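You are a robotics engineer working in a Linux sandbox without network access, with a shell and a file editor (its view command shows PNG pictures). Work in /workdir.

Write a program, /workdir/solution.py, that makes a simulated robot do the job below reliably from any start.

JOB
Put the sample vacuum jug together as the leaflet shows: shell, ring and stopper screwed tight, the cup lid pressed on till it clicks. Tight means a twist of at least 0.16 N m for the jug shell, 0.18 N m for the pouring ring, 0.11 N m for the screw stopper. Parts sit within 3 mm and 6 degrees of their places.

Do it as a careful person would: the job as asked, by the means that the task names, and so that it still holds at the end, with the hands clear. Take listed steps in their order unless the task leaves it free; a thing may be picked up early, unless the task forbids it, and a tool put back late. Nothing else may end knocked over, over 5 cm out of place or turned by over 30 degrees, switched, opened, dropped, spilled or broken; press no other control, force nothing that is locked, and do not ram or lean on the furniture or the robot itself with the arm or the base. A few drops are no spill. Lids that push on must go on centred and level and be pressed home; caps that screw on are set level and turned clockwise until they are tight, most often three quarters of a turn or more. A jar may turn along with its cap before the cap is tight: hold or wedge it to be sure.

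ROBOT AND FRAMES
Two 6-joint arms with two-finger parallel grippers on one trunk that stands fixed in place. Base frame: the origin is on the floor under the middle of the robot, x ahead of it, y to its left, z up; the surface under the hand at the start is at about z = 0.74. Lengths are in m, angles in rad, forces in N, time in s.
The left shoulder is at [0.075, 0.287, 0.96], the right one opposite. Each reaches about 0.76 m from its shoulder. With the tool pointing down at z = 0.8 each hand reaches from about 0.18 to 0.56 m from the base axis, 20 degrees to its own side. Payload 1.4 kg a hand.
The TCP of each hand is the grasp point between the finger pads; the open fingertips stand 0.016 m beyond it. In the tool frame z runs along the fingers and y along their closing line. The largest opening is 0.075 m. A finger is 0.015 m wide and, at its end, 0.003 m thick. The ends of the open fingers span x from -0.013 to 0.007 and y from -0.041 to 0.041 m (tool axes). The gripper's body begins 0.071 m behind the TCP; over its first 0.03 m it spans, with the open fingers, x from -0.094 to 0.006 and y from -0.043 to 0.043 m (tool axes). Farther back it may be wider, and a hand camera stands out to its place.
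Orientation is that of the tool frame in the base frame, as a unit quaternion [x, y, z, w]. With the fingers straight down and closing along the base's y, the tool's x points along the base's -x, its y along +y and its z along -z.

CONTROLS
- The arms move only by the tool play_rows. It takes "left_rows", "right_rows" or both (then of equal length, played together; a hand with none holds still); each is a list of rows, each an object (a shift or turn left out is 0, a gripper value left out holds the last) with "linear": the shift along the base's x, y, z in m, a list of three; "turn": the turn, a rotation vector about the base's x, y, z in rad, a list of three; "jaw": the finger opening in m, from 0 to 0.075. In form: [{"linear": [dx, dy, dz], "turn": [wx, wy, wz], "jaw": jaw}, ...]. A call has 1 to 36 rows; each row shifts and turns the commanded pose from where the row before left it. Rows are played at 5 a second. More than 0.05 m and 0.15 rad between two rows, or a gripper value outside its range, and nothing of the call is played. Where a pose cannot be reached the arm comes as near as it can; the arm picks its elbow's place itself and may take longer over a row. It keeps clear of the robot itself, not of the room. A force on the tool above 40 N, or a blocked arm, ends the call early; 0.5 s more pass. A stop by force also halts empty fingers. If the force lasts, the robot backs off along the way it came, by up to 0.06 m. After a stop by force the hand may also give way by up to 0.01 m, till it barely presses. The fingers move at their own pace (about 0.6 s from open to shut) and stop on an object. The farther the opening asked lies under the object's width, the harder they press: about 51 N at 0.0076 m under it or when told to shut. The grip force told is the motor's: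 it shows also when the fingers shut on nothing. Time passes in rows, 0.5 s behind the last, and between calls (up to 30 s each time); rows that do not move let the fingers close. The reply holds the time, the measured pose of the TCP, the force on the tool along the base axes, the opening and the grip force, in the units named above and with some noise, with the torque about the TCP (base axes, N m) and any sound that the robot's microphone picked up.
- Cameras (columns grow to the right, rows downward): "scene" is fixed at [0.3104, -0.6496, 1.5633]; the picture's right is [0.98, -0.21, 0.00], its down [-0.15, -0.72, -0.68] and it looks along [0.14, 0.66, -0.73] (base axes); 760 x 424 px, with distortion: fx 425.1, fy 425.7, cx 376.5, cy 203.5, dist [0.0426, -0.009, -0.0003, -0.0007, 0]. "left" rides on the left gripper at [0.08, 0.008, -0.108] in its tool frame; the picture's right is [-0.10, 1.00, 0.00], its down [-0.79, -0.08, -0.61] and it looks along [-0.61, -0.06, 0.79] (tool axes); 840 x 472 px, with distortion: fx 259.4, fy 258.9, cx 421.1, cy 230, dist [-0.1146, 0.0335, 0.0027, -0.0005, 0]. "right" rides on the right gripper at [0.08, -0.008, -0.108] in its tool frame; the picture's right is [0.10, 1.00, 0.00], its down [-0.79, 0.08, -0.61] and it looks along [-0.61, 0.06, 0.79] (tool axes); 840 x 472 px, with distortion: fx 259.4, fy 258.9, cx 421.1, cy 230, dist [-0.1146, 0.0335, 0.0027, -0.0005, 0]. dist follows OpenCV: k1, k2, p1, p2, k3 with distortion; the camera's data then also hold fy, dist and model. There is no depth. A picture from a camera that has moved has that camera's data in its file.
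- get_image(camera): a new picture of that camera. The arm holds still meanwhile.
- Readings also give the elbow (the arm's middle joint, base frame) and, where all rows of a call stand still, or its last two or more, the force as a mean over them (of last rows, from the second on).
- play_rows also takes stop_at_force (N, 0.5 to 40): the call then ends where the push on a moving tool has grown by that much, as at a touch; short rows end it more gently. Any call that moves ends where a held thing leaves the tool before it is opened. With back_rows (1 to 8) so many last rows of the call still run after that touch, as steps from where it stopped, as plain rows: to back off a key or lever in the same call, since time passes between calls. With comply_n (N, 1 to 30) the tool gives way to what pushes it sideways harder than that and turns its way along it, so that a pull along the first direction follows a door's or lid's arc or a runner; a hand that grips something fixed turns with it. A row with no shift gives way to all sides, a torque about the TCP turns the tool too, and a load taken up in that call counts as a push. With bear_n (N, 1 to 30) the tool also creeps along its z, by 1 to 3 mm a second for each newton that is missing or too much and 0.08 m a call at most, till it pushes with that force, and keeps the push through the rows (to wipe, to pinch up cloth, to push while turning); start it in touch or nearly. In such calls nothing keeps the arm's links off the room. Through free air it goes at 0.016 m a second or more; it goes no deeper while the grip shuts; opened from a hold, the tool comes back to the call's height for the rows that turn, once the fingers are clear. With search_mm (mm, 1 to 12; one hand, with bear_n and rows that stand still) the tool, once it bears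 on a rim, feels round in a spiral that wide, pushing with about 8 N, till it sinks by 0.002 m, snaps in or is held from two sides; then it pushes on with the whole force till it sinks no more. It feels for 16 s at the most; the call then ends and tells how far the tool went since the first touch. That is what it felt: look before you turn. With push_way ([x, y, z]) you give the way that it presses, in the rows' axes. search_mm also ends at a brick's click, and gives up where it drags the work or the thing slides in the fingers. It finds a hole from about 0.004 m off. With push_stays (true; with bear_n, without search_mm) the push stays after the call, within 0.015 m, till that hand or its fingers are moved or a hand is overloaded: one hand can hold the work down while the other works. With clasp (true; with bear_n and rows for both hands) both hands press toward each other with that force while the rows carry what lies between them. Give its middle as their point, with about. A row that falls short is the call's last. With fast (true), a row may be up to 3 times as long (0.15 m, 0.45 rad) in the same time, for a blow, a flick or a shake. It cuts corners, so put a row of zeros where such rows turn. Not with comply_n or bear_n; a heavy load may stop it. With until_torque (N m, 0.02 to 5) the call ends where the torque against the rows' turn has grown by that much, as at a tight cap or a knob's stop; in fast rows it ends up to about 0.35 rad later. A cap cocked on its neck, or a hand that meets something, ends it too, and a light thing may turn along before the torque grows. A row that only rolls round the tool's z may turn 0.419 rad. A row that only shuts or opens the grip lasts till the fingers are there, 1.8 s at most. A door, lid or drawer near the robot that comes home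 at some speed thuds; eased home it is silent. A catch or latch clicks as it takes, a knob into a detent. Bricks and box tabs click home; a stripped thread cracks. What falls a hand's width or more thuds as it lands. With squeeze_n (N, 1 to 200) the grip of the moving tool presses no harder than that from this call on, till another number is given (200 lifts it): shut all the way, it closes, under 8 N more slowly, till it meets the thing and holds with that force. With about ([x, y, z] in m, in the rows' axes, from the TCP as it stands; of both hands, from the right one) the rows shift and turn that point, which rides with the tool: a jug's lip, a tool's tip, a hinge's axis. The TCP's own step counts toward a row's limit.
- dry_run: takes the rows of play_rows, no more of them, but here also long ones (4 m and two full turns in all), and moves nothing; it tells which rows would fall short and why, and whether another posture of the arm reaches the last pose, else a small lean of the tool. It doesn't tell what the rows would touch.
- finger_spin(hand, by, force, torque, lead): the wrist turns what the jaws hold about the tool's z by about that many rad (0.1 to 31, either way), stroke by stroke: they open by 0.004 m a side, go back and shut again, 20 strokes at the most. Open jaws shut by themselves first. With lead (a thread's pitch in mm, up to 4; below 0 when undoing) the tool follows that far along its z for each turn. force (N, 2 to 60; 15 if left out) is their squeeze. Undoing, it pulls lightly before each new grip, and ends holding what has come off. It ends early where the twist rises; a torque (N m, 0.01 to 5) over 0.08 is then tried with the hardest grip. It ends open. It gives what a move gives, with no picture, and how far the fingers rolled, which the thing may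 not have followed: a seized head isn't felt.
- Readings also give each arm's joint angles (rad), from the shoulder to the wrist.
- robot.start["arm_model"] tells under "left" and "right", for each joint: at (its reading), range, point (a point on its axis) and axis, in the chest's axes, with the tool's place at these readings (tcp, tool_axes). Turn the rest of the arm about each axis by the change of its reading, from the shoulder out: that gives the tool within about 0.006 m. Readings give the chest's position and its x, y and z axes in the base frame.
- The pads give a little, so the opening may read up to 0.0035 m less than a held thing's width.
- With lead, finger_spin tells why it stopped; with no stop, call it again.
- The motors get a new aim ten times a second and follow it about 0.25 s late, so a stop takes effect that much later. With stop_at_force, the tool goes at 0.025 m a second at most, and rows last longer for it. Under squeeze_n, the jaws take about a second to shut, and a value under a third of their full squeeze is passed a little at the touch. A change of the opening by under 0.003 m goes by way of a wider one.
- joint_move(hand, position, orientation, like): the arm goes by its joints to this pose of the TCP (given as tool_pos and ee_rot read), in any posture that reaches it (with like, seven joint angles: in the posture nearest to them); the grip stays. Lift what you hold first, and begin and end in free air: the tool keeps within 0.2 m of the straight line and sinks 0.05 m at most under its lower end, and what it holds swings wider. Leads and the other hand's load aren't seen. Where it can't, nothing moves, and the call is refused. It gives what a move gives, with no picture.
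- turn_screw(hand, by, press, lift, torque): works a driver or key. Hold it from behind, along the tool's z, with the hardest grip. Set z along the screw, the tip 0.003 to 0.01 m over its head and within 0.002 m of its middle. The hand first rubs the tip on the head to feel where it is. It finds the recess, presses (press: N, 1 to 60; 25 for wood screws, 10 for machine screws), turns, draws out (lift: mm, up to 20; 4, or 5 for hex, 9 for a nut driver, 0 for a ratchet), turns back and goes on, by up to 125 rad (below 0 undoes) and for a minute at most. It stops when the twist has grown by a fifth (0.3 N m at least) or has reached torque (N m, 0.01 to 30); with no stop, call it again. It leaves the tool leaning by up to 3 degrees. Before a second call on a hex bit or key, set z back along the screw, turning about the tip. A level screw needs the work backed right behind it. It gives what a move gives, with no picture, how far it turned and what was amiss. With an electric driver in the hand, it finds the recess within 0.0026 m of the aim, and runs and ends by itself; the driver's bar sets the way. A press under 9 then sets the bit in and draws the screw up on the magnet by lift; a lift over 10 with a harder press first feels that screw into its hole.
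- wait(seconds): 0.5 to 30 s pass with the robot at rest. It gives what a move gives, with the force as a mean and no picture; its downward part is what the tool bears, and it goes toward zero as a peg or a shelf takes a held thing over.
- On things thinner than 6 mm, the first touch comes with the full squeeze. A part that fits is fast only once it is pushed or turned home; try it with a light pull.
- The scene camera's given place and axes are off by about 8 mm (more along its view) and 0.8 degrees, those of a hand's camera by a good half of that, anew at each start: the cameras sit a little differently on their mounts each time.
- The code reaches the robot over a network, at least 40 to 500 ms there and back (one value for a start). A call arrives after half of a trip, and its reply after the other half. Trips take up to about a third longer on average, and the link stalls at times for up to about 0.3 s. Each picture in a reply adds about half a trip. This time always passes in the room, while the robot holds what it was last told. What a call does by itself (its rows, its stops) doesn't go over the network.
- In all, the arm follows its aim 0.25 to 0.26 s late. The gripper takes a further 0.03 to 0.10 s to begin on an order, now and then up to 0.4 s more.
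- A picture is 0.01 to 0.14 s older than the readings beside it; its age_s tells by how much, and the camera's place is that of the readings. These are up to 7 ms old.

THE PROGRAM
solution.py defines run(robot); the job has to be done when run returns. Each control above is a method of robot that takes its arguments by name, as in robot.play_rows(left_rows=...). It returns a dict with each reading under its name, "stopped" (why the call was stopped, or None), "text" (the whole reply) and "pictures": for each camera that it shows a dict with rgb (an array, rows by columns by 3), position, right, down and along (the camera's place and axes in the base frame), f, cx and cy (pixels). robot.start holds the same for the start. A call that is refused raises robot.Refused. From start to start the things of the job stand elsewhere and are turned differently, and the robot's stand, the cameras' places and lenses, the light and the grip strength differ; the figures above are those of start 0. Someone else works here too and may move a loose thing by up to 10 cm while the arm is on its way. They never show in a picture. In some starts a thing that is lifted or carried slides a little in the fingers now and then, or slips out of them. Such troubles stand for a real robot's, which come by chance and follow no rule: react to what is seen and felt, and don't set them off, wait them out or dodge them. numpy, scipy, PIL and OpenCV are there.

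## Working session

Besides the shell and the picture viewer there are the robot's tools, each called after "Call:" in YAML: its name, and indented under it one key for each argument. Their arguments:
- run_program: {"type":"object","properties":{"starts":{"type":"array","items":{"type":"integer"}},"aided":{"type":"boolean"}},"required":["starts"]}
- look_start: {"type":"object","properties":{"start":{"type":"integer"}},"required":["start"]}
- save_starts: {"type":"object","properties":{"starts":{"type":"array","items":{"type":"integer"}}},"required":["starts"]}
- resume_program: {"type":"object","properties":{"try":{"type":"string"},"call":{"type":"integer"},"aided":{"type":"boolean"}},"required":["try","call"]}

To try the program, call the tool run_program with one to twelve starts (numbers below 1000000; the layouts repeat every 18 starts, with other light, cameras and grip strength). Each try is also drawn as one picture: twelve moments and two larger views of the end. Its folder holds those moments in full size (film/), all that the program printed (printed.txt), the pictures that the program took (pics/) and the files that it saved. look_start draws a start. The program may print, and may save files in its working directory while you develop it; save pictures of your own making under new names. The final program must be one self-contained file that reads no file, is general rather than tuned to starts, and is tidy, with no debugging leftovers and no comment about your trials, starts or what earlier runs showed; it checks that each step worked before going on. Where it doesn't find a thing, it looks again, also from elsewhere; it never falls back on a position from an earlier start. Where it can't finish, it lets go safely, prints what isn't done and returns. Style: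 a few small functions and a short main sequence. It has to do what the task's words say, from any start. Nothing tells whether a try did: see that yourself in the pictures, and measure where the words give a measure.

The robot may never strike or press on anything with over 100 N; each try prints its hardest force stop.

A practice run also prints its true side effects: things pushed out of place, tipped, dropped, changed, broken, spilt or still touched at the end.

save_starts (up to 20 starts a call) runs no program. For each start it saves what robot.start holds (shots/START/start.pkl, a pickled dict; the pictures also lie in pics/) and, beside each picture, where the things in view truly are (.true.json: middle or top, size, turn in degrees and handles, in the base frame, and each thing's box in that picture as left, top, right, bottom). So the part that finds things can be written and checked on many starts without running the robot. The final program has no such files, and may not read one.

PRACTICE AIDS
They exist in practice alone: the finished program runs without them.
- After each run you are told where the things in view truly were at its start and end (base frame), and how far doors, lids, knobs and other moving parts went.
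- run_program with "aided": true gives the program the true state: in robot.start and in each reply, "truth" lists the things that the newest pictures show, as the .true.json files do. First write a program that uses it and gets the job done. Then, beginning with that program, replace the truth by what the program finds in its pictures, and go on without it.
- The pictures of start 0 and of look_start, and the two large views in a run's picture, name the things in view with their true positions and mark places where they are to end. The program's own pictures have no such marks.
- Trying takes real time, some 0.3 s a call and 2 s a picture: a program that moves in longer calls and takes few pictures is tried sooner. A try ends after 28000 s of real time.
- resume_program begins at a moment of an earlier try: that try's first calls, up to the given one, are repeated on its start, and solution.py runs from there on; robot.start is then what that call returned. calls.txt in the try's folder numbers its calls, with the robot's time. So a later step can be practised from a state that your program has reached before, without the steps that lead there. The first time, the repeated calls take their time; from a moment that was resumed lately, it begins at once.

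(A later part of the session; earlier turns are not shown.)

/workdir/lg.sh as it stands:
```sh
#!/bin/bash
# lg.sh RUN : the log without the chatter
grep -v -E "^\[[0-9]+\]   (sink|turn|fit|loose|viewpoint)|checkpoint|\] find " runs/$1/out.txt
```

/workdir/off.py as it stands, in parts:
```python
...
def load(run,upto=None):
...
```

```bash
cd /workdir
./lg.sh 022_start109 | awk '/TIGHT shell/{f=1} f' | grep -v -E "route|  jug|press" | cut -c1-190 | tail -32; python3 - <<'E'
import pickle
start,calls=pickle.load(open('runs/022_start109/rec.pkl','rb'))
for n,(c,k,r) in enumerate(calls):
    if 'out of reach' in r.get('text',''): print(n+1,r['left_tool_pos'],[l[60:170] for l in r['text'].split('\n') if 'reach' in l])
E
```

```text
[367] TIGHT shell 0.259 28 0.008
[372] inspect shell left 0.52 [-0.641 -0.102  1.367] [-0.136  1.134  0.95 ] lean 0.2/0 age 0
[373] plan handle 2000 0 inf
[373] plan handle 6000 0 inf
[373] plan handle 30000 0 inf
[373] plan handle 2000 0 inf
[373] plan handle 6000 0 inf
[373] plan handle 30000 5 8.93
[375] pick handle left width 0.012199999999999999 tilt 47 match 0.59 moved [ 1.467 -0.594 -1.819 -0.381 -0.099  0.12 ] off truth [-0.171 -0.38  -0.831] lean 90.1/90 age 0
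[380]  at grasp [-0.22   0.349  0.687  0.031  0.082  0.032] [-2.2  0.5  0.2] [-3.377 -4.029 -3.724 -0.007  0.47   0.312]
[381]  closed 0.0112 [0.6 0.  1.2]
[383]  measure handle 0.32 [ -6.06    6.909 -13.341  11.351  13.782   5.71 ] off truth [ 17.054 -12.628 -22.604] lean 108.6/86 age 0
[385]  measure handle 0.16 [-1.203 -0.432  0.992  0.426 -0.307  0.558] off truth [ 16.275  17.562 -14.412] lean 90.7/72 age 0
[395] set down handle 0.03 [33.508 18.765 11.759] lean 91.7/90 age 0
[395] TROUBLE the handle has not stayed where it was put
[400] STOP ['clock: 809.0', 'left_tool_pos: [0.2903, 0.1413, 0.8018]'] [1.032 0.542 2.148 0.874 2.55  2.056]
[400] TROUBLE the left arm was stopped: a pose is out of reach
[405] STOP ['clock: 817.0', 'left_tool_pos: [0.2877, 0.1395, 0.8011]'] [1.034 0.54  2.143 0.88  2.529 2.057]
[405] TROUBLE the left arm was stopped: a pose is out of reach
[407] STOP ['clock: 820.2', 'left_tool_pos: [0.2877, 0.1394, 0.8012]'] [1.035 0.54  2.142 0.881 2.529 2.057]
[407] TROUBLE the left arm was stopped: a pose is out of reach
[412] STOP ['clock: 828.4', 'left_tool_pos: [0.2878, 0.1385, 0.8004]'] [1.036 0.541 2.144 0.874 2.529 2.058]
[412] TROUBLE the left arm was stopped: a pose is out of reach
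[414] STOP ['clock: 831.6', 'left_tool_pos: [0.2878, 0.1384, 0.8004]'] [1.036 0.541 2.143 0.874 2.529 2.058]
[414] TROUBLE the left arm was stopped: a pose is out of reach
[416] STOP ['clock: 834.7', 'left_tool_pos: [0.2878, 0.1383, 0.8004]'] [1.037 0.54  2.145 0.873 2.529 2.058]
[416] TROUBLE the left arm was stopped: a pose is out of reach
[418] STOP ['clock: 838.0', 'left_tool_pos: [0.2879, 0.1383, 0.8004]'] [1.036 0.54  2.145 0.872 2.529 2.058]
[418] TROUBLE the left arm was stopped: a pose is out of reach
[420] STOP ['clock: 841.1', 'left_tool_pos: [0.2879, 0.1382, 0.8004]'] [1.036 0.541 2.144 0.873 2.529 2.058]
[420] TROUBLE the left arm was stopped: a pose is out of reach
[422] STOP ['clock: 844.2', 'left_tool_pos: [0.2879, 0.1382, 0.8004]'] [1.036 0.541 2.144 0.873 2.529 2.058]
400 [0.2903, 0.1413, 0.8018] ['w 3 (row 3: joint 6 at its end (1 is at the shoulder); short by 0.018 m and 0.0 rad)']
405 [0.2877, 0.1395, 0.8011] ['w 1 (row 1: joint 6 at its end (1 is at the shoulder); short by 0.015 m and 0.0 rad)']
407 [0.2877, 0.1394, 0.8012] ["w 1 (row 1: the arm would meet the robot's body; short by 0.004 m and 0.017 rad)"]
412 [0.2878, 0.1385, 0.8004] ['w 1 (row 1: joint 6 at its end (1 is at the shoulder); short by 0.017 m and 0.0 rad)']
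414 [0.2878, 0.1384, 0.8004] ["w 1 (row 1: the arm would meet the robot's body; short by 0.004 m and 0.017 rad)"]
416 [0.2878, 0.1383, 0.8004] ["w 1 (row 1: the arm would meet the robot's body; short by 0.004 m and 0.017 rad)"]
418 [0.2879, 0.1383, 0.8004] ["w 1 (row 1: the arm would meet the robot's body; short by 0.004 m and 0.017 rad)"]
420 [0.2879, 0.1382, 0.8004] ["w 1 (row 1: the arm would meet the robot's body; short by 0.004 m and 0.017 rad)"]
422 [0.2879, 0.1382, 0.8004] ["w 1 (row 1: the arm would meet the robot's body; short by 0.004 m and 0.017 rad)"]
```

```bash
cd /workdir && wc -l src/*.py && cat build.sh && cat full.py && cat src/d_arm.py
```

```text
   128 src/a_geo.py
   224 src/b_things.py
   290 src/c_vision.py
   146 src/d_arm.py
    74 src/dev.py
   169 src/e_find.py
   269 src/f_plan.py
   479 src/g_work.py
   152 src/h_main.py
  1931 total
#!/bin/bash
# usage: build.sh main.py
cd /workdir; cat src/[a-z]_*.py src/dev.py $1 > solution.py; python3 -m py_compile solution.py
run=dev_run(run)
# ---------------------------------------------------------------- one arm

def balls(places, radius):
    return np.c_[np.array(list(places), float), np.full(len(places), radius)] * MM


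# The arm as balls (x, y, z, radius), in the frames of its links.
FINGER_BALLS = np.vstack([balls([(x, 1.5, z) for x, z in ((5, 14), (0, 14), (-5, 14), (5, 7), (-3, 5), (-11, 6))], 1.8),
                          balls([(x, 3.2, z) for x, z in ((3.5, -2), (-6, -3), (-15, -3), (3.5, -11), (-9, -12), (-23, -12))], 3.5),
                          balls([(x, 7, -25) for x in (1, -14, -30)], 6.5), balls([(x, 10, -40) for x in (-2, -22, -42)], 10),
                          balls([(x, 14, -60) for x in (-4, -30, -55, -80)], 14)])
GRIPPER_BALLS = np.vstack([balls(list(itertools.product((-10, -44, -78), (-34, 0, 34), [-82])), 21),
                           balls([(-44, 0, z) for z in (-110, -140, -170, -195)], 36),
                           balls([(x, 0, -119) for x in (0, 20, 40, 60)], 11)])
CAMERA_BALLS = balls([(0, 0, -12)], 21)
WRIST_BALLS = balls([(-58, 0, 0), (-78, 0, 0), (-45, 0, -40)], 42)
LINK_BALLS = balls([(0, 0, z) for z in range(0, 260, 42)], 48)
COLUMN_BALLS = balls([(0, 0, z) for z in range(760, 980, 40)], 60)
STIFFNESS = np.array([80, 80, 80, 10, 10, 10])  # of the joints, N m / rad


class Arm:
    """One arm. Poses are true ones: the calibrated errors of its readings are allowed for."""

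    def __init__(self, robot, name):
        self.robot, self.name, self.side = robot, name, SIDE[name]
        self.held, self.grip, self.gain, self.heard = None, None, np.ones(3), ""
        self.read(robot.start)
        self.command, self.trim = self.reading, np.zeros(6)
        self.given_mount = self.seen_mount = inverse(self.reading) @ camera_pose(robot.start["pictures"][name])
        self.set_errors(np.zeros(len(ARM_DOUBT)))
        self.finder = View(self, robot.start["pictures"][name])

    def set_errors(self, errors):
        home = np.array([0, 0.4, 1.8, 0.94, np.pi / 2, 0])
        self.errors = errors
        tilted = nudged(np.eye(4), np.r_[0, 0, 0, errors[15:] + FOOT_TILT, 0])
        self.foot = shift(*(errors[6:9] + (links(self.side, home)[-1] - tilted @ links(self.side, home + errors[:6] + sag(home))[-1])[:3, 3])) @ tilted
        self.mount = nudged(np.eye(4), errors[9:15]) @ self.seen_mount

    def read(self, reply):
        self.reply = reply
        self.heard += str(reply.get("heard") or "")
        self.reading = shift(*reply[self.name + "_tool_pos"])
        rough = links(self.side, np.delete(reply[self.name + "_joint angles"], 2))[-1]
        self.reading[:3, :3] = rough[:3, :3]
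        self.q = joints_for(self.side, self.reading)
        self.width = reply[self.name + "_width"]
        self.force, self.moment = np.array(reply[self.name + "_contact_force"]), np.array(reply[self.name + "_moment"])

    def tool_at(self, q):
        return self.foot @ links(self.side, q + self.errors[:6] + sag(q))[-1]

    @property
    def tool(self):
        return self.tool_at(self.q)

    def joints(self, tool):
        q = joints_for(self.side, inverse(self.foot) @ tool) - self.errors[:6]
        return q - sag(q)

    def slack(self, tool):
        """How far (rad) the arm is from its joint limits, from being straight and from folding over its shoulder."""
        q = self.joints(tool)
        true = q + self.errors[:6]
        return min((np.minimum(q, true) - JOINT_LOW).min(), (JOINT_HIGH - np.maximum(q, true)).min(),
                   (q[2] - FOREARM_BEND - 0.18) / 2, 8 * (outreach(q) - 0.06))

    def body(self, q, width):
        """The arm at joint angles q as three sets of balls: its gripper, its wrist and forearm, and the rest."""
        shoulder, elbow, _, hand, tool = (self.foot @ link for link in links(self.side, q + self.errors[:6] + sag(q)))
        fingers = [(FINGER_BALLS + (0, width / 2, 0, 0)) * (1, side, 1, 1) for side in (1, -1)]
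        gripper, camera, wrist, forearm, upper_arm, column = (np.c_[carry(frame, group[:, :3]), group[:, 3]] for frame, group in (
            (tool, np.vstack([*fingers, GRIPPER_BALLS])), (tool @ self.given_mount, CAMERA_BALLS), (hand, WRIST_BALLS),
            (elbow, LINK_BALLS), (shoulder, LINK_BALLS), (shift(0.06, 0.3 * self.side), COLUMN_BALLS)))
        return np.vstack([gripper, camera]), np.vstack([wrist, forearm]), np.vstack([upper_arm, column])

    def play(self, commands, jaw=None, rest=0):
        """Plays commanded poses as rows, then some rows at rest."""
        rows = []
        for command in commands:
            step, self.command = gap(self.command, command), command
            rows.append({"linear": step[:3].tolist(), "turn": step[3:].tolist()})
        rows += [{} for _ in range(rest)]
        if jaw is not None:
            rows[0]["jaw"] = float(np.clip(jaw, 0, 0.075))
        for first in range(0, len(rows), 36):
            self.read(self.robot.play_rows(**{self.name + "_rows": rows[first:first + 36]}))
            if self.reply.get("heard"): log("HEARD", self.reply["heard"]) #D
            if self.held:
                self.held.pose = self.tool @ self.grip
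            if self.reply["stopped"] or "out of reach" in self.reply["text"]:
                self.command, self.trim = self.reading, np.zeros(6)
                log("STOP", self.reply["text"].split("\n")[:2], self.q) #D
                raise Trouble(f"the {self.name} arm was stopped: {self.reply['stopped'] or 'a pose is out of reach'}")

    def swing(self, waypoints, pace=1.0, **options):
        """Goes through the joint angles in waypoints on straight lines in joint space."""
        commands, q = [], joints_for(self.side, self.command)
        for goal in waypoints:
            fine = [links(self.side, q + (goal - q) * f)[-1] for f in np.linspace(0, 1, 9)]
            steps = np.array([gap(a, b) for a, b in zip(fine, fine[1:])])
            size = max(np.linalg.norm(steps[:, :3], axis=1).max() / 0.042, np.linalg.norm(steps[:, 3:], axis=1).max() / 0.13)
            commands += [links(self.side, q + (goal - q) * f)[-1] for f in np.linspace(0, 1, int(8 * size / pace) + 2)[1:]]
            commands.append(commands[-1])
            q = goal
        self.trim = np.zeros(6)
        self.play(commands, **options)

    def aim(self, tool, press=0.0):
        """The command that, with the trim found so far, holds the tool pose and presses down by some newtons."""
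        q = self.joints(nudged(tool, self.trim))
        levers = np.array([links(self.side, q + step)[-1][2, 3] - links(self.side, q - step)[-1][2, 3] for step in np.eye(6) * 1e-4]) / 2e-4
        return links(self.side, q - press * levers / STIFFNESS)[-1]

    def glide(self, tool, step=0.02, press=0.0, **options):
        """Goes straight to the tool pose."""
        move = gap(self.command, self.aim(tool, press))
        count = 1 + int(max(np.linalg.norm(move[:3]) / step, np.linalg.norm(move[3:]) / 0.1))
        self.play([nudged(self.command, move * (i + 1) / count) for i in range(count)], **options)

    def miss(self, tool, point):
        """The step still to go to the tool pose, for a point in the tool's frame."""
        return gap(self.tool @ shift(*point), tool @ shift(*point))

    def servo(self, tool, point, tolerance, limit=0.02):
        """Goes to the tool pose and trims the command, by limit at most, until the point is there; returns the miss."""
        bounds = self.trim + np.outer([-1, 1], np.repeat([limit, limit / 0.2], 3))
        for attempt in range(13):
            self.glide(tool)
            miss = self.miss(tool, point)
            crooked = np.linalg.norm(miss[3:]) > 0.5 * DEG and attempt < 4
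            if np.linalg.norm(miss[:3]) < tolerance * (1 + attempt / 8) and not crooked or attempt == 12:
                return miss
            twist = miss[3:] * crooked
            self.trim = np.clip(self.trim + 0.65 * np.r_[miss[:3] - np.cross(twist, tool[:3, :3] @ point), twist], *bounds)

    def preview(self, q):
        """A view, only good for telling what would be in the picture at joint angles q."""
        self.finder.q = q
        return self.finder

    def look(self):
        return View(self, self.robot.get_image(camera=self.name)["pictures"][self.name])
```

```bash
cd /workdir && cat src/g_work.py
```

```text
# ---------------------------------------------------------------- picking and placing

# For each part, in the leaflet's order: what it goes on and its foot's height over that one's foot; then how far above
# that seat it passes the rim that guides it, and how far at most it rests before it is screwed or pressed (mm).
SEATS = {"cushion": ("base", 3.3, 5, 2.5), "liner": ("base", 11.7, 5, 3), "seal": ("liner", 124.6, 35, 5), "shell": ("base", 9.5, 12.5, 9.4),
         "handle": ("shell", 139.5, 28.5, 5), "ring": ("shell", 152, 16, 11.5), "stopper": ("ring", 0, 30, 11), "cup": ("ring", 20, 10, 6)}
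PROBES = [(0, 0)] * 2 + [(r * MM * np.cos(2.4 * i), r * MM * np.sin(2.4 * i)) for i, r in enumerate(np.linspace(0.8, 2.6, 14))]
HANDLE_RESTS = [turn(1, 19 * DEG) @ turn(0, side * 91 * DEG) for side in (1, -1)] + [turn(1, -43.7 * DEG)]
SEEN = 0.25  # the least match at which a thing counts as seen where it is expected


def slip(arm, looseness):
    """The doubt in the pose of the part that the arm holds."""
    return doubt(np.array([1.5, 1, 1.5]) * looseness, np.array([1.5, 2, 1.5]) * looseness, arm.tool @ shift(*PAD), arm.held.pose[:3, 3])


def measure(bench, arm, loosenesses=(0.3, 1, 3)):
    """Measures in a picture, which it returns, how the part lies in the fingers.

    The farther the part would have slid, the better the picture has to bear that out.
    """
    def fit(pose, looseness):
        part.pose = pose
        reaches = max(6, 8 * looseness), 4, 2.5
        return adjust([view], {part: slip(arm, looseness)}, reaches, bench.things, tries=200 + int(150 * looseness))[part], part.pose

    part, view, start, pad = arm.held, arm.look(), arm.held.pose, arm.tool @ shift(*PAD)
    view.doubt, best = WOBBLE / 10, (0.03, start)
    fits = [fit(start, looseness) for looseness in loosenesses]
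    if part.name == "handle":  # it can swing far on its thin bow
        swings = [pad @ nudged(np.eye(4), step) @ inverse(pad) for step in RANDOM.normal(size=(70, 6)) * np.repeat([2 * MM, 11 * DEG], 3)]
        match, pose = max((fit(swing @ start, 3) for swing in swings), key=lambda found: found[0])
        fits.append((match - 0.05, pose))
    log("  loose", np.round([m for m, _ in fits], 2)) #D
    for match, pose in fits:
        if match > best[0] + 0.07 + 0.05 * (match < 0.4):
            best = match, pose
    match, part.pose = best
    log(" measure", part.name, round(match, 2), gap(start, part.pose) / np.repeat([MM, DEG], 3), "off truth", off_truth(part)) #D
    keep("measure_" + part.name, [view], bench) #D
    arm.grip = inverse(arm.tool) @ part.pose
    if arm.width < 0.5 * MM:
        raise Trouble(f"the {part.name} is no longer in the fingers")
    return view


def shut_on(arm, part, width):
    arm.play([], jaw=0, rest=1)
    log(" closed", arm.width, arm.force) #D
    if not max(width - 4.5 * MM, 0.5 * MM) < arm.width < width + 3 * MM:
        raise Trouble(f"the fingers have not shut on the {part.name}")


def pick(bench, part, grasp):
    """Takes the part in the fingers and lifts it."""
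    arm, grip, width = grasp
    tool = part.pose @ inverse(grip)
    bench.travel(arm, arm.joints(backed(tool, HOVER)), jaw=opening(width, bench.room(arm, tool, part, width)))
    view, expected = arm.look(), part.pose
    match = refit(part, [view], bench.things)
    moved = np.linalg.norm(carry(part.pose, part.middle) - carry(expected, part.middle))
    keep("hover_" + part.name, [view], bench) #D
    log("pick", part.name, arm.name, "width", width, "tilt", round(180 - lean(part.pose @ inverse(grip)) / DEG), "match", round(match, 2), "moved", gap(expected, part.pose) / np.repeat([MM, DEG], 3), "off truth", off_truth(part)) #D
    if match < SEEN + (0.05 if moved > 4 * MM else -0.05) or bench.leeway(grasp, part, part.pose) < -5 * MM:
        part.pose = expected
        raise Trouble(f"the {part.name} is not where it was")
    tool = part.pose @ inverse(grip)
    arm.servo(backed(tool, 0.025), PAD, 1.5 * MM)
    miss = arm.servo(tool, PAD, 0.9 * MM, 6 * MM)
    log(" at grasp", miss / np.repeat([MM, DEG], 3), arm.force, arm.trim / np.repeat([MM, DEG], 3)) #D
    if np.linalg.norm(miss[:3]) > 6 * MM:
        raise Trouble(f"the fingers do not get to the {part.name}")
    shut_on(arm, part, width)
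    arm.held, arm.grip, part.picked_at = part, inverse(arm.tool) @ part.pose, part.pose
    arm.glide(raised(tool, HOVER), step=0.012)
    measure(bench, arm, (1, 3))


def release(bench, arm):
    """Opens the fingers, at first only a little so that nothing rolls off, and draws the hand back."""
    part, width = arm.held, arm.width
    arm.glide(arm.tool, press=1.5)
    arm.held = None
    arm.play([], jaw=opening(width, 0.0025), rest=4)
    arm.play([], jaw=opening(width, bench.room(arm, arm.tool, part, width)), rest=1)
    arm.glide(backed(arm.tool, HOVER))


def sink(arm, goal, rim=-1.0):
    """Lowers the held part towards goal until it rests on something; returns how far above goal it is.

    It is kept centred on the way, most carefully at the height of the rim that it has to pass. Both the lag
    behind the command and the force count as resistance, since friction in the joints can feign either.
    """
    tool, point = goal @ inverse(arm.grip), arm.grip[:3, 3]
    miss, weights = arm.miss(tool, point), [arm.force[2]]
    height, pauses, resistance = -miss[2], 10, 0
    while resistance < 1 and height > -0.02:
        above_rim = -miss[2] - rim
        at_rim = -1.5 * MM < above_rim < 5 * MM and resistance < 0.55
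        if at_rim and np.hypot(*miss[:2]) > 0.4 * MM + 0.2 * max(above_rim, 0) and pauses:
            pauses -= 1
        else:
            height -= 1.5 * MM if at_rim else np.clip(max(above_rim, min(-above_rim, -miss[2])) / 4, 2 * MM, 5 * MM)
        arm.glide(raised(tool, height))
        miss = arm.miss(tool, point)
        resistance = (-miss[2] - height) / 0.011 + np.clip(arm.force[2] - np.mean(weights), 0, 3.5) / 5.5
        log("  sink", round(height / MM, 1), round(resistance, 2), miss / np.repeat([MM, DEG], 3), arm.force, arm.moment) #D
        if resistance < 0.55:
            arm.trim[:2] += 0.6 * miss[:2]
        if resistance < 0.25:
            weights.append(arm.force[2])
    return -miss[2]


def set_down(bench, arm, goal):
    """Puts the held part down on the table at goal and notes how it has come to lie."""
    part = arm.held
    bench.travel(arm, arm.joints(raised(goal @ inverse(arm.grip), HOVER)))
    measure(bench, arm)
    arm.servo(raised(goal @ inverse(arm.grip), 0.01), arm.grip[:3, 3], 1.5 * MM)
    sink(arm, goal)
    release(bench, arm)
    view = arm.look()
    match = refit(part, [view], bench.things, tilt=3)
    keep("down_" + part.name, [view], bench) #D
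    log("set down", part.name, round(match, 2), off_truth(part)) #D
    if match < SEEN + 0.1:
        raise Trouble(f"the {part.name} has not stayed where it was put")
    come_to_rest(part, bench.board)
    bench.travel(arm, PARKED)


def resting_poses(bench, part, pose):
    """Poses in which the part can be put down within easy reach; unless it is upright at pose, also on its side."""
    attitudes = HANDLE_RESTS if part.name == "handle" else [np.eye(4), turn(1, np.pi / 2)][:1 + (lean(pose) > 45 * DEG)]
    poses = []
    for attitude in attitudes:
        centred = shift(*-carry(attitude, part.middle)) @ attitude
        skin = carry(centred, part.skin)
        for spot in bench.free_spots(part, np.hypot(skin[:, 0], skin[:, 1]).max(), 10):
            poses += [turned @ centred for turned in spun(shift(*spot + (4 * MM - skin[:, 2].min()) * UP), 12)]
    return np.array(poses)


def put_back(bench, arm):
    """Lifts the held part clear and puts it on the table, if possible where it was picked up."""
    def cost(pose):
        effort = strain(arm, pose @ inverse(arm.grip), HOVER) + 5 * (pose is not part.picked_at) + 10 * lies(part, pose)
        return effort if effort == np.inf else effort + crowding(bench.leeway(Grasp(arm, arm.grip, arm.width), part, pose))

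    part = arm.held
    for _ in range(10):
        distances = bench.distances(arm, arm.q, arm.width, part, arm.grip)
        if distances.pop("robot") < 0.012 or min(distances.values()) > 0.012 or arm.slack(raised(arm.tool, 0.02)) < 0:
            break
        arm.glide(raised(arm.tool, 0.02), step=0.01)
    poses = [rolled(part, pose, arm.grip) for pose in resting_poses(bench, part, part.picked_at)]
    if carry(part.picked_at, part.skin)[:, 2].min() < BOARD_Z + 5 * MM and not bench.over_jug(part.picked_at):
        poses.append(part.picked_at)
    set_down(bench, arm, min(poses, key=cost))


def fetch(bench, part, goals, height=HOVER):
    """Picks the part up so that it can go to one of the goals, first putting it elsewhere if that helps; returns the way."""
    for _ in range(3):
        way = bench.plan(part, part.pose, goals, height)
        if way.cost > 3.5:
            stops = resting_poses(bench, part, part.pose)
            onward = functools.cache(lambda index: 1 + bench.plan(part, stops[index], goals, height, (400,), 6).cost)
            relay = bench.plan(part, part.pose, stops, limit=way.cost, onward=onward)
            if relay.grasp:
                pick(bench, part, relay.grasp)
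                set_down(bench, relay.grasp.arm, relay.goal)
                continue
        if not way.grasp:
            break
        pick(bench, part, way.grasp)
        return way
    raise Trouble(f"the {part.name} is out of reach")


# ---------------------------------------------------------------- setting a part on the jug

@contextlib.contextmanager
def undone_on_trouble(record):
    """Strikes the last entry off the record if what is done within fails."""
    try:
        yield
    except Trouble:
        record.pop()
        raise


def place(things, poses):
    for thing, pose in zip(things, poses):
        thing.pose = pose


def seat_of(bench, part):
    """The upright pose in which the part sits on the jug, turned as it is now."""
    target, height, lead, _ = SEATS[part.name]
    pose = aligned(part.pose, UP)
    pose[:3, 3] = carry(bench.parts[target].pose, np.array([0, 0, height + lead]) * MM) - lead * MM * UP
    return pose


def headroom(bench, part):
    """How far above its seat the part clears the jug."""
    top = max(thing.pose[2, 3] + thing.height for thing in bench.jug)
    return top - seat_of(bench, part)[2, 3] + 0.015


def seated(bench, part):
    """Whether the part, as last seen, is centred, level and down on its seat."""
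    x, y, z = (part.pose - seat_of(bench, part))[:3, 3]
    rest = 3 * MM if part in bench.fastened else SEATS[part.name][3] * MM
    return np.hypot(x, y) < 4 * MM and -5 * MM < z < rest + 1.5 * MM and lean(part.pose) < 6 * DEG


def side_views(bench, arm, part):
    """Pictures, taken from two sides by the arm, of where the part meets the jug."""
    other, views = bench.other(arm), []
    for q in bench.viewpoints(arm, part.pose[:3, 3], [*bench.jug, part]):
        if not (waypoints := bench.route(arm, q, 0.075)):
            continue
        arm.swing(waypoints, jaw=0.075)
        views.append(arm.look())
        views[-1].doubt, views[-1].blockers = 5 * WOBBLE, [Balls(np.vstack(other.body(other.q, other.width)))]
        adjust(views[-1:], {part: doubt(0, 0), bench.jug[0]: doubt(0, 0)}, (12, 4), bench.things, tries=300)
    bench.travel(arm, PARKED)
    return views


def fit_jug(bench, members, point, views, reach, part, spread):
    """Corrects the jug's place by how some of its members show around point in the views, and the part's pose within spread.

    Returns how well the members and the part match.
    """
    step = (bench.board.floor(bench.jug[0].pose[:3, 3]) - bench.jug[0].pose[2, 3]) * UP
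    group, riders = Group(shift(*point), members), [part] * (part in bench.jug)
    for thing in [group, *riders]:
        thing.pose = shift(*step) @ thing.pose
    others = [thing for thing in bench.things if thing not in members]
    doubts = {group: doubt((reach / 3, reach / 3, 0.2 if riders else 1.8), (0.3, 0.3, 0)), part: spread}
    match = adjust(views, doubts, (reach, 4, 2.5), others, tries=300, riders=riders)
    step, pose = group.pose[:3, 3] - point, part.pose
    log(" jug", [part.name for part in members][-1], len(views), np.round(list(match.values()), 2), step / MM) #D
    if max(match[thing] for thing in [group, *riders]) > SEEN:
        bench.move_jug(step)
    part.pose = pose
    return match[group], match[part]


def align(bench, arm, members, reach, watched):
    """Measures the held part against members of the jug; if watched, or if they don't show, the other hand looks too."""
    part = arm.held
    views = side_views(bench, bench.other(arm), part) if watched else []
    views.append(measure(bench, arm))
    keep("align_" + part.name, views, bench) #D
    seen = fit_jug(bench, members, seat_of(bench, part)[:3, 3], views, reach, part, slip(arm, 0.5))[0] > SEEN
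    log(" aligned", part.name, "est", gap(seat_of(bench, part), part.pose)[:3] / MM, "true", true_gap(part), "off truth", off_truth(part)) #D
    arm.grip = inverse(arm.tool) @ part.pose
    return seen or not watched and align(bench, arm, members, reach, True)


def offer(bench, arm, goal):
    """Brings the held part over the jug and lowers it, centred, until it rests on its seat."""
    def hover(height, tolerance):
        arm.servo(raised(seat_of(bench, part), height) @ inverse(arm.grip), arm.grip[:3, 3], tolerance)

    part = arm.held
    target, (lead, rest) = bench.parts[SEATS[part.name][0]], np.array(SEATS[part.name][2:]) * MM
    tall = part.height > 0.1
    for hand in bench.arms:
        hand.heard = ""
    bench.travel(arm, arm.joints(raised(goal @ inverse(arm.grip), headroom(bench, part) + 0.015)))
    if not align(bench, arm, bench.jug, 14, tall):
        raise Trouble("the jug is not where it was")
    if headroom(bench, part) > lead + 0.02:
        hover(headroom(bench, part) - 0.008, 1 * MM)
    for attempt, offset in enumerate(PROBES):
        if attempt:
            arm.glide(raised(seat_of(bench, part), lead + 0.03) @ inverse(arm.grip))
        hover(lead + 0.012, 1.2 * MM)
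        if attempt in (0, 1, 5, 10):
            align(bench, arm, [target], 5, tall or attempt > 0)
        left = sink(arm, shift(*offset) @ seat_of(bench, part), lead)
        log(" rests", part.name, attempt, left / MM) #D
        if left < rest or part.name == "cup" and clicked(bench):
            return
    raise Trouble(f"the {part.name} does not go on")


def sits(bench, part, views):
    """Whether the views show the part on its seat; if so, the places of both the part and the jug are brought up to date."""
    def height():
        return max(0, (part.pose - seat_of(bench, part))[2, 3])

    keep("inspect_" + part.name, views, bench) #D
    poses, fits, last = [thing.pose for thing in bench.jug], [], height()
    for start in (last, 0)[:1 + (last > 2 * MM)]:
        place(bench.jug, poses)
        part.pose = raised(seat_of(bench, part), start)
        matches = fit_jug(bench, bench.jug[:-1], carry(part.pose, part.middle * UP), views, 10, part, doubt((0.8, 0.8, 2.5), (1.2, 1.2, 0)))
        fits.append((matches, [thing.pose for thing in bench.jug]))
    (rest, match), fitted = max(fits, key=lambda fit: sum(fit[0]))
    place(bench.jug, fitted)
    log("inspect", part.name, views and views[0].arm.name, round(match, 2), gap(seat_of(bench, part), part.pose)[:3] / MM, off_truth(part)) #D
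    if (max(rest, match) if part.name in TIGHT else match) > SEEN and seated(bench, part):
        part.pose = raised(seat_of(bench, part), height())
        return True
    place(bench.jug, poses)
    return False


def inspect(bench, arm, part):
    """Looks whether the part sits on the jug, in doubt also with the other hand; returns the pictures."""
    if sits(bench, part, views := [arm.look()]) or sits(bench, part, views := side_views(bench, bench.other(arm), part)):
        return views
    raise Trouble(f"the {part.name} does not sit on the jug")


def find_bow(bench, views):
    """Notes which way the handle points, since the jug may have turned."""
    handle = bench.parts.get("handle")
    if handle in bench.jug:
        best_fit(handle, spun(seat_of(bench, handle), 36), views, bench.things, tilt=1)
        log("bow", off_truth(handle)) #D
        handle.pose = seat_of(bench, handle)


def mount(bench, part):
    """Sets the part on the jug; the base, which is the first, goes where both hands reach it well."""
    if not bench.jug:
        way = fetch(bench, part, [pose for spot in bench.free_spots(part, part.radius, 1) for pose in spun(shift(*spot))])
        set_down(bench, way.grasp.arm, way.goal)
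        if lean(part.pose) > 1e-3:
            raise Trouble(f"the {part.name} does not stand flat")
        bench.jug.append(part)
        return
    _, (arm, _, _), goal = fetch(bench, part, spun(seat_of(bench, part)), headroom(bench, part))
    offer(bench, arm, goal)
    if part.name == "cup":
        bear_down(bench, arm, arm.tool, 21)
    release(bench, arm)
    bench.jug.append(part)
    with undone_on_trouble(bench.jug):
        inspect(bench, arm, part)
    bench.travel(arm, PARKED)


# ---------------------------------------------------------------- screwing and pressing

TIGHT = {"shell": 0.16, "ring": 0.18, "stopper": 0.11}  # N m
PRESSES = [10, 16, 22, 28]  # N


def overhead(part, yaw, height=0.0):
    """The tool pose that holds the part on the jug from straight above."""
    return shift(*part.pose[:3, 3]) @ inverse(grip_on(yaw, 0, 0, (GRIPS[part.name][0][2] + 2) * MM + height))


def clear_beside_jug(bench, arm, tool):
    """Whether the arm, at that tool pose, keeps clear of all but the jug."""
    distances = bench.distances(arm, arm.joints(tool), 0.075)
    return all(distance > 0.012 for thing, distance in distances.items() if thing not in bench.jug)


def widest_stroke(bench, part):
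    """The arm that best turns the part from above, and the yaws of its stroke."""
    def free(arm, tool):
        return arm.slack(tool) > 0.06 and clear_beside_jug(bench, arm, tool)

    strokes = [(arm, list(yaws)) for arm in bench.arms for good, yaws in
               itertools.groupby(np.arange(240, -240, -4) * DEG, lambda yaw: free(arm, overhead(part, yaw))) if good]
    arm, yaws = max(strokes, key=lambda option: len(option[1]), default=(None, []))
    if len(yaws) < 16:
        raise Trouble(f"there is no room to turn the {part.name}")
    return arm, yaws


def roll(arm, part, start, end):
    """Turns the open hand around the part."""
    arm.play([arm.aim(overhead(part, yaw)) for yaw in np.linspace(start, end, 2 + int(abs(end - start) / 0.13))], rest=1)


def stroke(arm, part, yaws, idle, presses):
    """Turns the part through the yaws; returns the last yaw reached and whether the part is tight.

    The jug is held by pressing it on the table. Whenever it begins to turn along, the next of the presses is taken.
    """
    twists, yaws = [], list(yaws)
    while len(yaws) > 3:
        del yaws[:3 if presses == PRESSES else 1]
        arm.glide(overhead(part, yaws[0]), 0.008, presses[0])
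        twists.append(arm.moment[2] - idle)
        log("  turn", round(yaws[0] / DEG), presses[0], round(twists[-1], 3), arm.miss(overhead(part, yaws[0]), PAD) / np.repeat([MM, DEG], 3), arm.force) #D
        if arm.miss(overhead(part, yaws[0]), PAD)[2] > (4 + presses[0] / 5) * MM:
            break
        twist = np.mean(twists[-3:])
        if len(twists) > 2 and twist > 0.07:
            if twist > TIGHT[part.name] + (0.08 if presses[1:] else 0.03):
                log("TIGHT", part.name, round(twist, 3), presses[0], round(idle, 3)) #D
                return yaws[0], True
            if presses[1:]:
                del presses[0], twists[:]
    return yaws[0], False


def screw(bench, part):
    """Turns the part clockwise, stroke by stroke, until it is tight; returns the arm."""
    arm, yaws = widest_stroke(bench, part)
    width, presses, idle = GRIPS[part.name][0][0] * MM, list(PRESSES), []
    yaw = entry = max(yaws[3:-3], key=lambda yaw: arm.slack(overhead(part, yaw, 0.03)))
    bench.travel(arm, arm.joints(overhead(part, entry, 0.03)), jaw=opening(width, 0.008))
    log("screw", part.name, arm.name, np.array([yaws[0], entry, yaws[-1]]) / DEG) #D
    inspect(bench, arm, part)
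    arm.servo(overhead(part, entry), PAD, 1.5 * MM)
    for _ in range(0, 450, len(yaws)):
        roll(arm, part, yaw, yaws[0])
        inspect(bench, arm, part)
        arm.servo(overhead(part, yaws[0]), PAD, 0.9 * MM)
        for yaw in yaws[1:4]:
            arm.glide(overhead(part, yaw))
            idle.append(arm.moment[2])
        shut_on(arm, part, width)
        yaw, tight = stroke(arm, part, yaws[3:], np.mean(idle), presses)
        arm.glide(arm.tool, 0.008)
        bench.move_jug(-arm.miss(overhead(part, yaw), PAD)[:2])
        arm.play([], jaw=opening(width, 0.007), rest=1)
        if tight:
            roll(arm, part, yaw, entry)
            arm.glide(overhead(part, entry, 0.03))
            return arm
    raise Trouble(f"the {part.name} does not come tight")


def clicked(bench):
    return any(sound in arm.heard for sound in ("snap", "click") for arm in bench.arms)


def bear_down(bench, arm, tool, most):
    """Presses down at the tool pose, harder and harder up to most newtons, until the cup has clicked and is well home."""
    for press in range(6, most + 1, 3):
        arm.glide(tool, 0.008, press)
        log("  press", press, arm.miss(tool, PAD) / np.repeat([MM, DEG], 3), arm.force) #D
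        if press >= 15 and clicked(bench):
            break


def press_home(bench, part):
    """Presses on the part with both fingertips, to either side of its middle; returns the arm."""
    def touching(yaw, height=0.0):
        return shift(*part.pose[:3, 3]) @ inverse(grip_on(yaw, 15 * DEG, 0, part.height + height)) @ shift(-5 * MM)

    options = [(strain(arm, touching(yaw, 0.02)), arm, yaw) for arm in bench.arms for yaw in np.arange(-180, 180, 10) * DEG]
    effort, arm, yaw = min(options, key=lambda option: option[0] if clear_beside_jug(bench, option[1], touching(option[2])) else np.inf)
    if effort == np.inf:
        raise Trouble(f"there is no room to press the {part.name}")
    bench.travel(arm, arm.joints(touching(yaw, 0.02)), jaw=part.radius)
    inspect(bench, arm, part)
    arm.servo(touching(yaw, 8 * MM), PAD, 1 * MM)
    bear_down(bench, arm, touching(yaw), 30)
    arm.glide(touching(yaw, 0.02), 0.008)
    if not clicked(bench):
        raise Trouble(f"the {part.name} does not click")
    return arm


def fasten(bench, part):
    """Screws or presses the part on, and looks whether it has gone all the way down."""
    arm = (screw if part.name in TIGHT else press_home)(bench, part)
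    bench.fastened.append(part)
    with undone_on_trouble(bench.fastened):
        find_bow(bench, inspect(bench, arm, part))
    part.pose = seat_of(bench, part)
    bench.travel(arm, PARKED)
```

```bash
cd /workdir && cat src/h_main.py; cat src/dev.py
```

```text
# ---------------------------------------------------------------- the job

STEPS = ["base", *SEATS]
BY_SIZE = ["shell", "base", "cushion", "cup", "liner", "ring", "stopper", "handle", "seal"]
MOST_TROUBLES = 20


def survey(bench, aside):
    """Pictures of the table from both hands, with the shoulders turned aside from their usual angles."""
    views = []
    for arm in bench.arms:
        for q in SURVEY:
            arm.swing([q + (aside, 0, 0, 0, 0, 0)], jaw=0.075, rest=1)
            views.append(arm.look())
        arm.swing([PARKED])
    return views


def calibrate(bench):
    """Finds the board and the parts, and from them the errors of the arms and their cameras."""
    for arm in bench.arms:
        arm.swing([PARKED])
    views = survey(bench, 0)
    for arm in bench.arms:
        own = [view for view in views if view.arm is arm]
        balance(arm, own)
        fit_mount(arm, own)
    board = rough_calibration(views, bench.arms)
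    if adjust(views, {board: doubt((20, 20, 0), (0, 0, 5))}, (24, 12, 6, 3), arms=bench.arms)[board] < SEEN:
        raise Trouble("the work board is not seen clearly")
    bench.board = board
    locate(bench, views)
    doubts = {part: doubt((5, 5, 0), 0) if lean(part.pose) < 1e-3 else doubt((3, 3, 2), 2) for part in bench.parts.values()}
    match = adjust(views, {board: doubt((5, 5, 0), (0, 0, 1)), **doubts}, (6, 3, 3), arms=bench.arms)
    log("board", round(match[board], 2), [arm.errors[:6] / DEG for arm in bench.arms]) #D
    for part in bench.parts.values(): log(part.name, round(match[part], 2), off_truth(part)) #D
    keep("survey", views, bench) #D


def locate_jug(bench, views):
    """Finds the jug by its tallest part; a part that no longer stands is struck off it, with all that came later."""
    while bench.jug:
        tallest = max(bench.jug, key=lambda part: part.height)
        before, others = tallest.pose, [thing for thing in bench.things if thing not in bench.jug]
        match = best_fit(tallest, [before], views, bench.things, tilt=1)
        if match < FOUND:
            match = find(tallest, views, others, (before - bench.jug[0].pose)[2, 3])
        log("jug", tallest.name, round(match, 2), gap(before, tallest.pose)[:3] / MM, off_truth(tallest)) #D
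        if match > FOUND - 0.1 and lean(tallest.pose) < 8 * DEG:
            step, tallest.pose = carry(tallest.pose, tallest.middle) - carry(before, tallest.middle), before
            bench.move_jug(step)
            return find_bow(bench, views)
        del bench.jug[bench.jug.index(tallest):]
        bench.fastened = [part for part in bench.fastened if part in bench.jug]


def look_on_jug(bench, name, views, least):
    """Counts a part that is missing, or was last over the jug, as mounted if it shows on its seat better than on the table."""
    part = bench.parts.get(name) or Thing(name, bench.jug[-1].pose)
    if bench.over_jug(part.pose):
        lead, rest = np.array(SEATS[name][2:]) * MM
        poses = [raised(seat_of(bench, part), height) for height in (0, 0.7 * rest, lead)] + [part.pose] * (name in bench.parts)
        match = best_fit(part, poses, views, bench.things, tilt=3)
        log("on jug?", part.name, round(match, 2), gap(seat_of(bench, part), part.pose)[:3] / MM, off_truth(part)) #D
        if match > least and seated(bench, part) and find(Thing(name), views, bench.things) < max(match, FOUND):
            bench.parts[name] = part
            bench.jug.append(part)


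def locate(bench, views, least=FOUND):
    """Brings the places of the jug and of the loose parts up to date; a part that is not found has none."""
    locate_jug(bench, views)
    if bench.jug and needs_fastening(bench, bench.jug[-1].name):
        bench.jug.pop()
    due = STEPS[len(bench.jug):][:1]
    if due and bench.jug:
        look_on_jug(bench, due[0], views, least)
    lost = {name: Thing(name) for name in BY_SIZE if name not in bench.parts}
    for name, part in list(bench.parts.items()):
        if part not in bench.jug and (name in due or best_fit(part, [part.pose], views, bench.things) < FOUND + 0.05):
            lost[name] = bench.parts.pop(name)
    for name in sorted(lost, key=BY_SIZE.index):
        if find(lost[name], views, bench.things) > least:
            bench.parts[name] = lost[name]
        log("find", name, name in bench.parts, name in bench.parts and off_truth(lost[name])) #D
    for part in bench.parts.values():
        if part not in bench.jug:
            come_to_rest(part, bench.board)
    keep("locate", views, bench) #D


def withdraw(bench):
    """Puts back what the hands still hold and takes them clear of the work."""
    reply = bench.robot.wait(seconds=1)
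    for arm in bench.arms:
        arm.read(reply)
    for arm in bench.arms if bench.board else ():
        if arm.held and arm.width > 0.5 * MM:
            put_back(bench, arm)
        arm.held = None
        if bench.clearance(arm, arm.q, arm.width) < 0.012:
            release(bench, arm)
        bench.travel(arm, PARKED)


def take_stock(bench):
    """Finds where everything is; while a part is missing it looks again from elsewhere."""
    if bench.board is None:
        calibrate(bench)
    else:
        withdraw(bench)
        locate(bench, survey(bench, RANDOM.uniform(-0.1, 0.1)))
    for aside, least in ((0.22, FOUND - 0.05), (-0.22, FOUND - 0.1)):
        if len(bench.parts) < len(STEPS):
            locate(bench, survey(bench, aside), least)


def needs_fastening(bench, name):
    return name in (*TIGHT, "cup") and bench.parts.get(name) not in bench.fastened


def assemble(bench):
    """Does the leaflet's steps that are still to do."""
    for name in STEPS:
        if name not in bench.parts:
            raise Trouble(f"the {name} is not found")
        if bench.parts[name] not in bench.jug:
            mount(bench, bench.parts[name])
            checkpoint(name + "_on", bench) #D
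        if needs_fastening(bench, name):
            fasten(bench, bench.parts[name])
            checkpoint(name + "_fast", bench) #D


def run(robot):
    bench = Bench(robot)
    for _ in range(MOST_TROUBLES):
        try:
            take_stock(bench)
            checkpoint(f"stock{_}", bench) #D
            assemble(bench)
            print("The jug is put together.")
            return
        except (Trouble, robot.Refused) as trouble:
            print(f"Trouble: {trouble}.")
            log("TROUBLE", trouble); checkpoint(f"trouble{_}", bench) #D
            if _ >= 8: break #D
    with contextlib.suppress(Trouble, robot.Refused):
        withdraw(bench)
    print("Not done:", ", ".join(name for name in STEPS if bench.parts.get(name) not in bench.jug or needs_fastening(bench, name)))


import pickle,time,sys,os,traceback
np.set_printoptions(precision=3,suppress=True,linewidth=200)
OUT=None
REC=None
def log(*a):
    global OUT
    if OUT is None: OUT=open('out.txt','w')
    print(f'[{REC.n if REC else 0}]',*a,file=OUT,flush=True)
def _rec(): return REC
class Rec:
    """dev wrapper: records calls, keeps the newest truth"""
    def __init__(s,robot,n=0):
        global REC
        s.r=robot; s.start=robot.start; s.Refused=robot.Refused; s.log=[]; s.n=n; s.truth={}; REC=s; s.note(robot.start)
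    def note(s,r):
        for t in r.get('truth') or []: s.truth[TRUE_NAMES.get(t['name'],t['name'])]=dict(t,call=s.n)
    def __reduce__(s): return (_rec,())
    def __getattr__(s,n):
        if n.startswith('__'): raise AttributeError(n)
        def f(**k):
            r=getattr(s.r,n)(**k); s.n+=1; s.log.append((n,k,r if s.n<=32 else {a:b for a,b in r.items() if a!='pictures'})); s.note(r); return r
        return f
    def save(s): pickle.dump((s.start,s.log),open('rec.pkl','wb'))
TRUE_NAMES={'rubber cushion':'cushion','silvered glass liner':'liner','neck seal':'seal','jug handle':'handle','jug shell':'shell','pouring ring':'ring','screw stopper':'stopper','cup lid':'cup','jug base':'base','grey work board':'board'}
class _P(pickle.Pickler):
    def persistent_id(s,o):
        if isinstance(o,type) and o.__name__ in globals() and globals()[o.__name__] is o and o.__module__==Thing.__module__: return o.__name__
        if isinstance(o,Rec): return 'REC'
    def reducer_override(s,o):
        if type(o).__module__==Thing.__module__ and not isinstance(o,(type,Rec)) and hasattr(o,'__dict__') and not callable(o):
            return (object.__new__,(type(o),),o.__dict__)
        return NotImplemented
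class _U(pickle.Unpickler):
    def persistent_load(s,n): return globals()[n]
def checkpoint(name,obj):
    _P(open(f'ck_{name}.pkl','wb')).dump((REC.n,REC.truth,obj)); log('checkpoint',name)
def restore(path):
    n,truth,obj=_U(open(path,'rb')).load()
    if REC is not None: REC.n=n; REC.truth=truth
    return obj
def off_truth(part):
    t=REC.truth.get(part.name)
    if t is None: return None
    return f"{(carry(part.pose,part.middle)-t['centre'])/MM} lean {lean(part.pose)/DEG:.1f}/{t['tilt']} age {REC.n-t['call']}"
def true_gap(part):
    a,b=REC.truth.get(part.name),REC.truth.get('base')
    if a and b: return f"{(np.array(a['centre'])-b['centre'])[:2]/MM} (mid est {(carry(part.pose,part.middle)-carry(BENCH[0].jug[0].pose,np.zeros(3)))[:2]/MM}) ages {REC.n-a['call']},{REC.n-b['call']}"
BENCH=[None]
def keep(tag,views,bench):
    os.makedirs('keep',exist_ok=True); BENCH[0]=bench
    _P(open(f'keep/{REC.n:03d}_{tag}.pkl','wb')).dump((REC.n,REC.truth,(views,bench.things)))
def from_truth(bench,names):
    for n in names:
        t=REC.truth[n]; p=bench.parts.get(n) or Thing(n); c=np.array(t['centre'])
        if t['tilt']>45: p.pose=shift(*c)@turn(2,t['yaw']*DEG)@turn(1,np.pi/2)@shift(z=-p.height/2)
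        else: p.pose=shift(*c)@turn(1,-t['tilt']*DEG)@shift(z=-p.height/2)
        bench.parts[n]=p
def dev_run(main):
    def run(robot):
        robot=Rec(robot)
        try: main(robot)
        except Exception: log(traceback.format_exc()); print('EXC')
        robot.save()
    return run
def renew(bench):
    """rebuild the things of a checkpoint with the present shapes"""
    bench.board=Board(bench.board.pose)
    for a in bench.arms:
        if not hasattr(a,'finder'): w=a.width; a.width=0.075; a.finder=View(a,REC.start['pictures'][a.name]); a.width=w
    for p in bench.parts.values(): at=p.picked_at; p.__init__(p.name,p.pose); p.picked_at=at
def resumed(path,robot):
    bench=restore(path); renew(bench); bench.robot=robot
    return bench
def sound(arm): return [l for l in arm.reply['text'].split('\n') if not l.startswith(('left','right','chest','clock'))]
```

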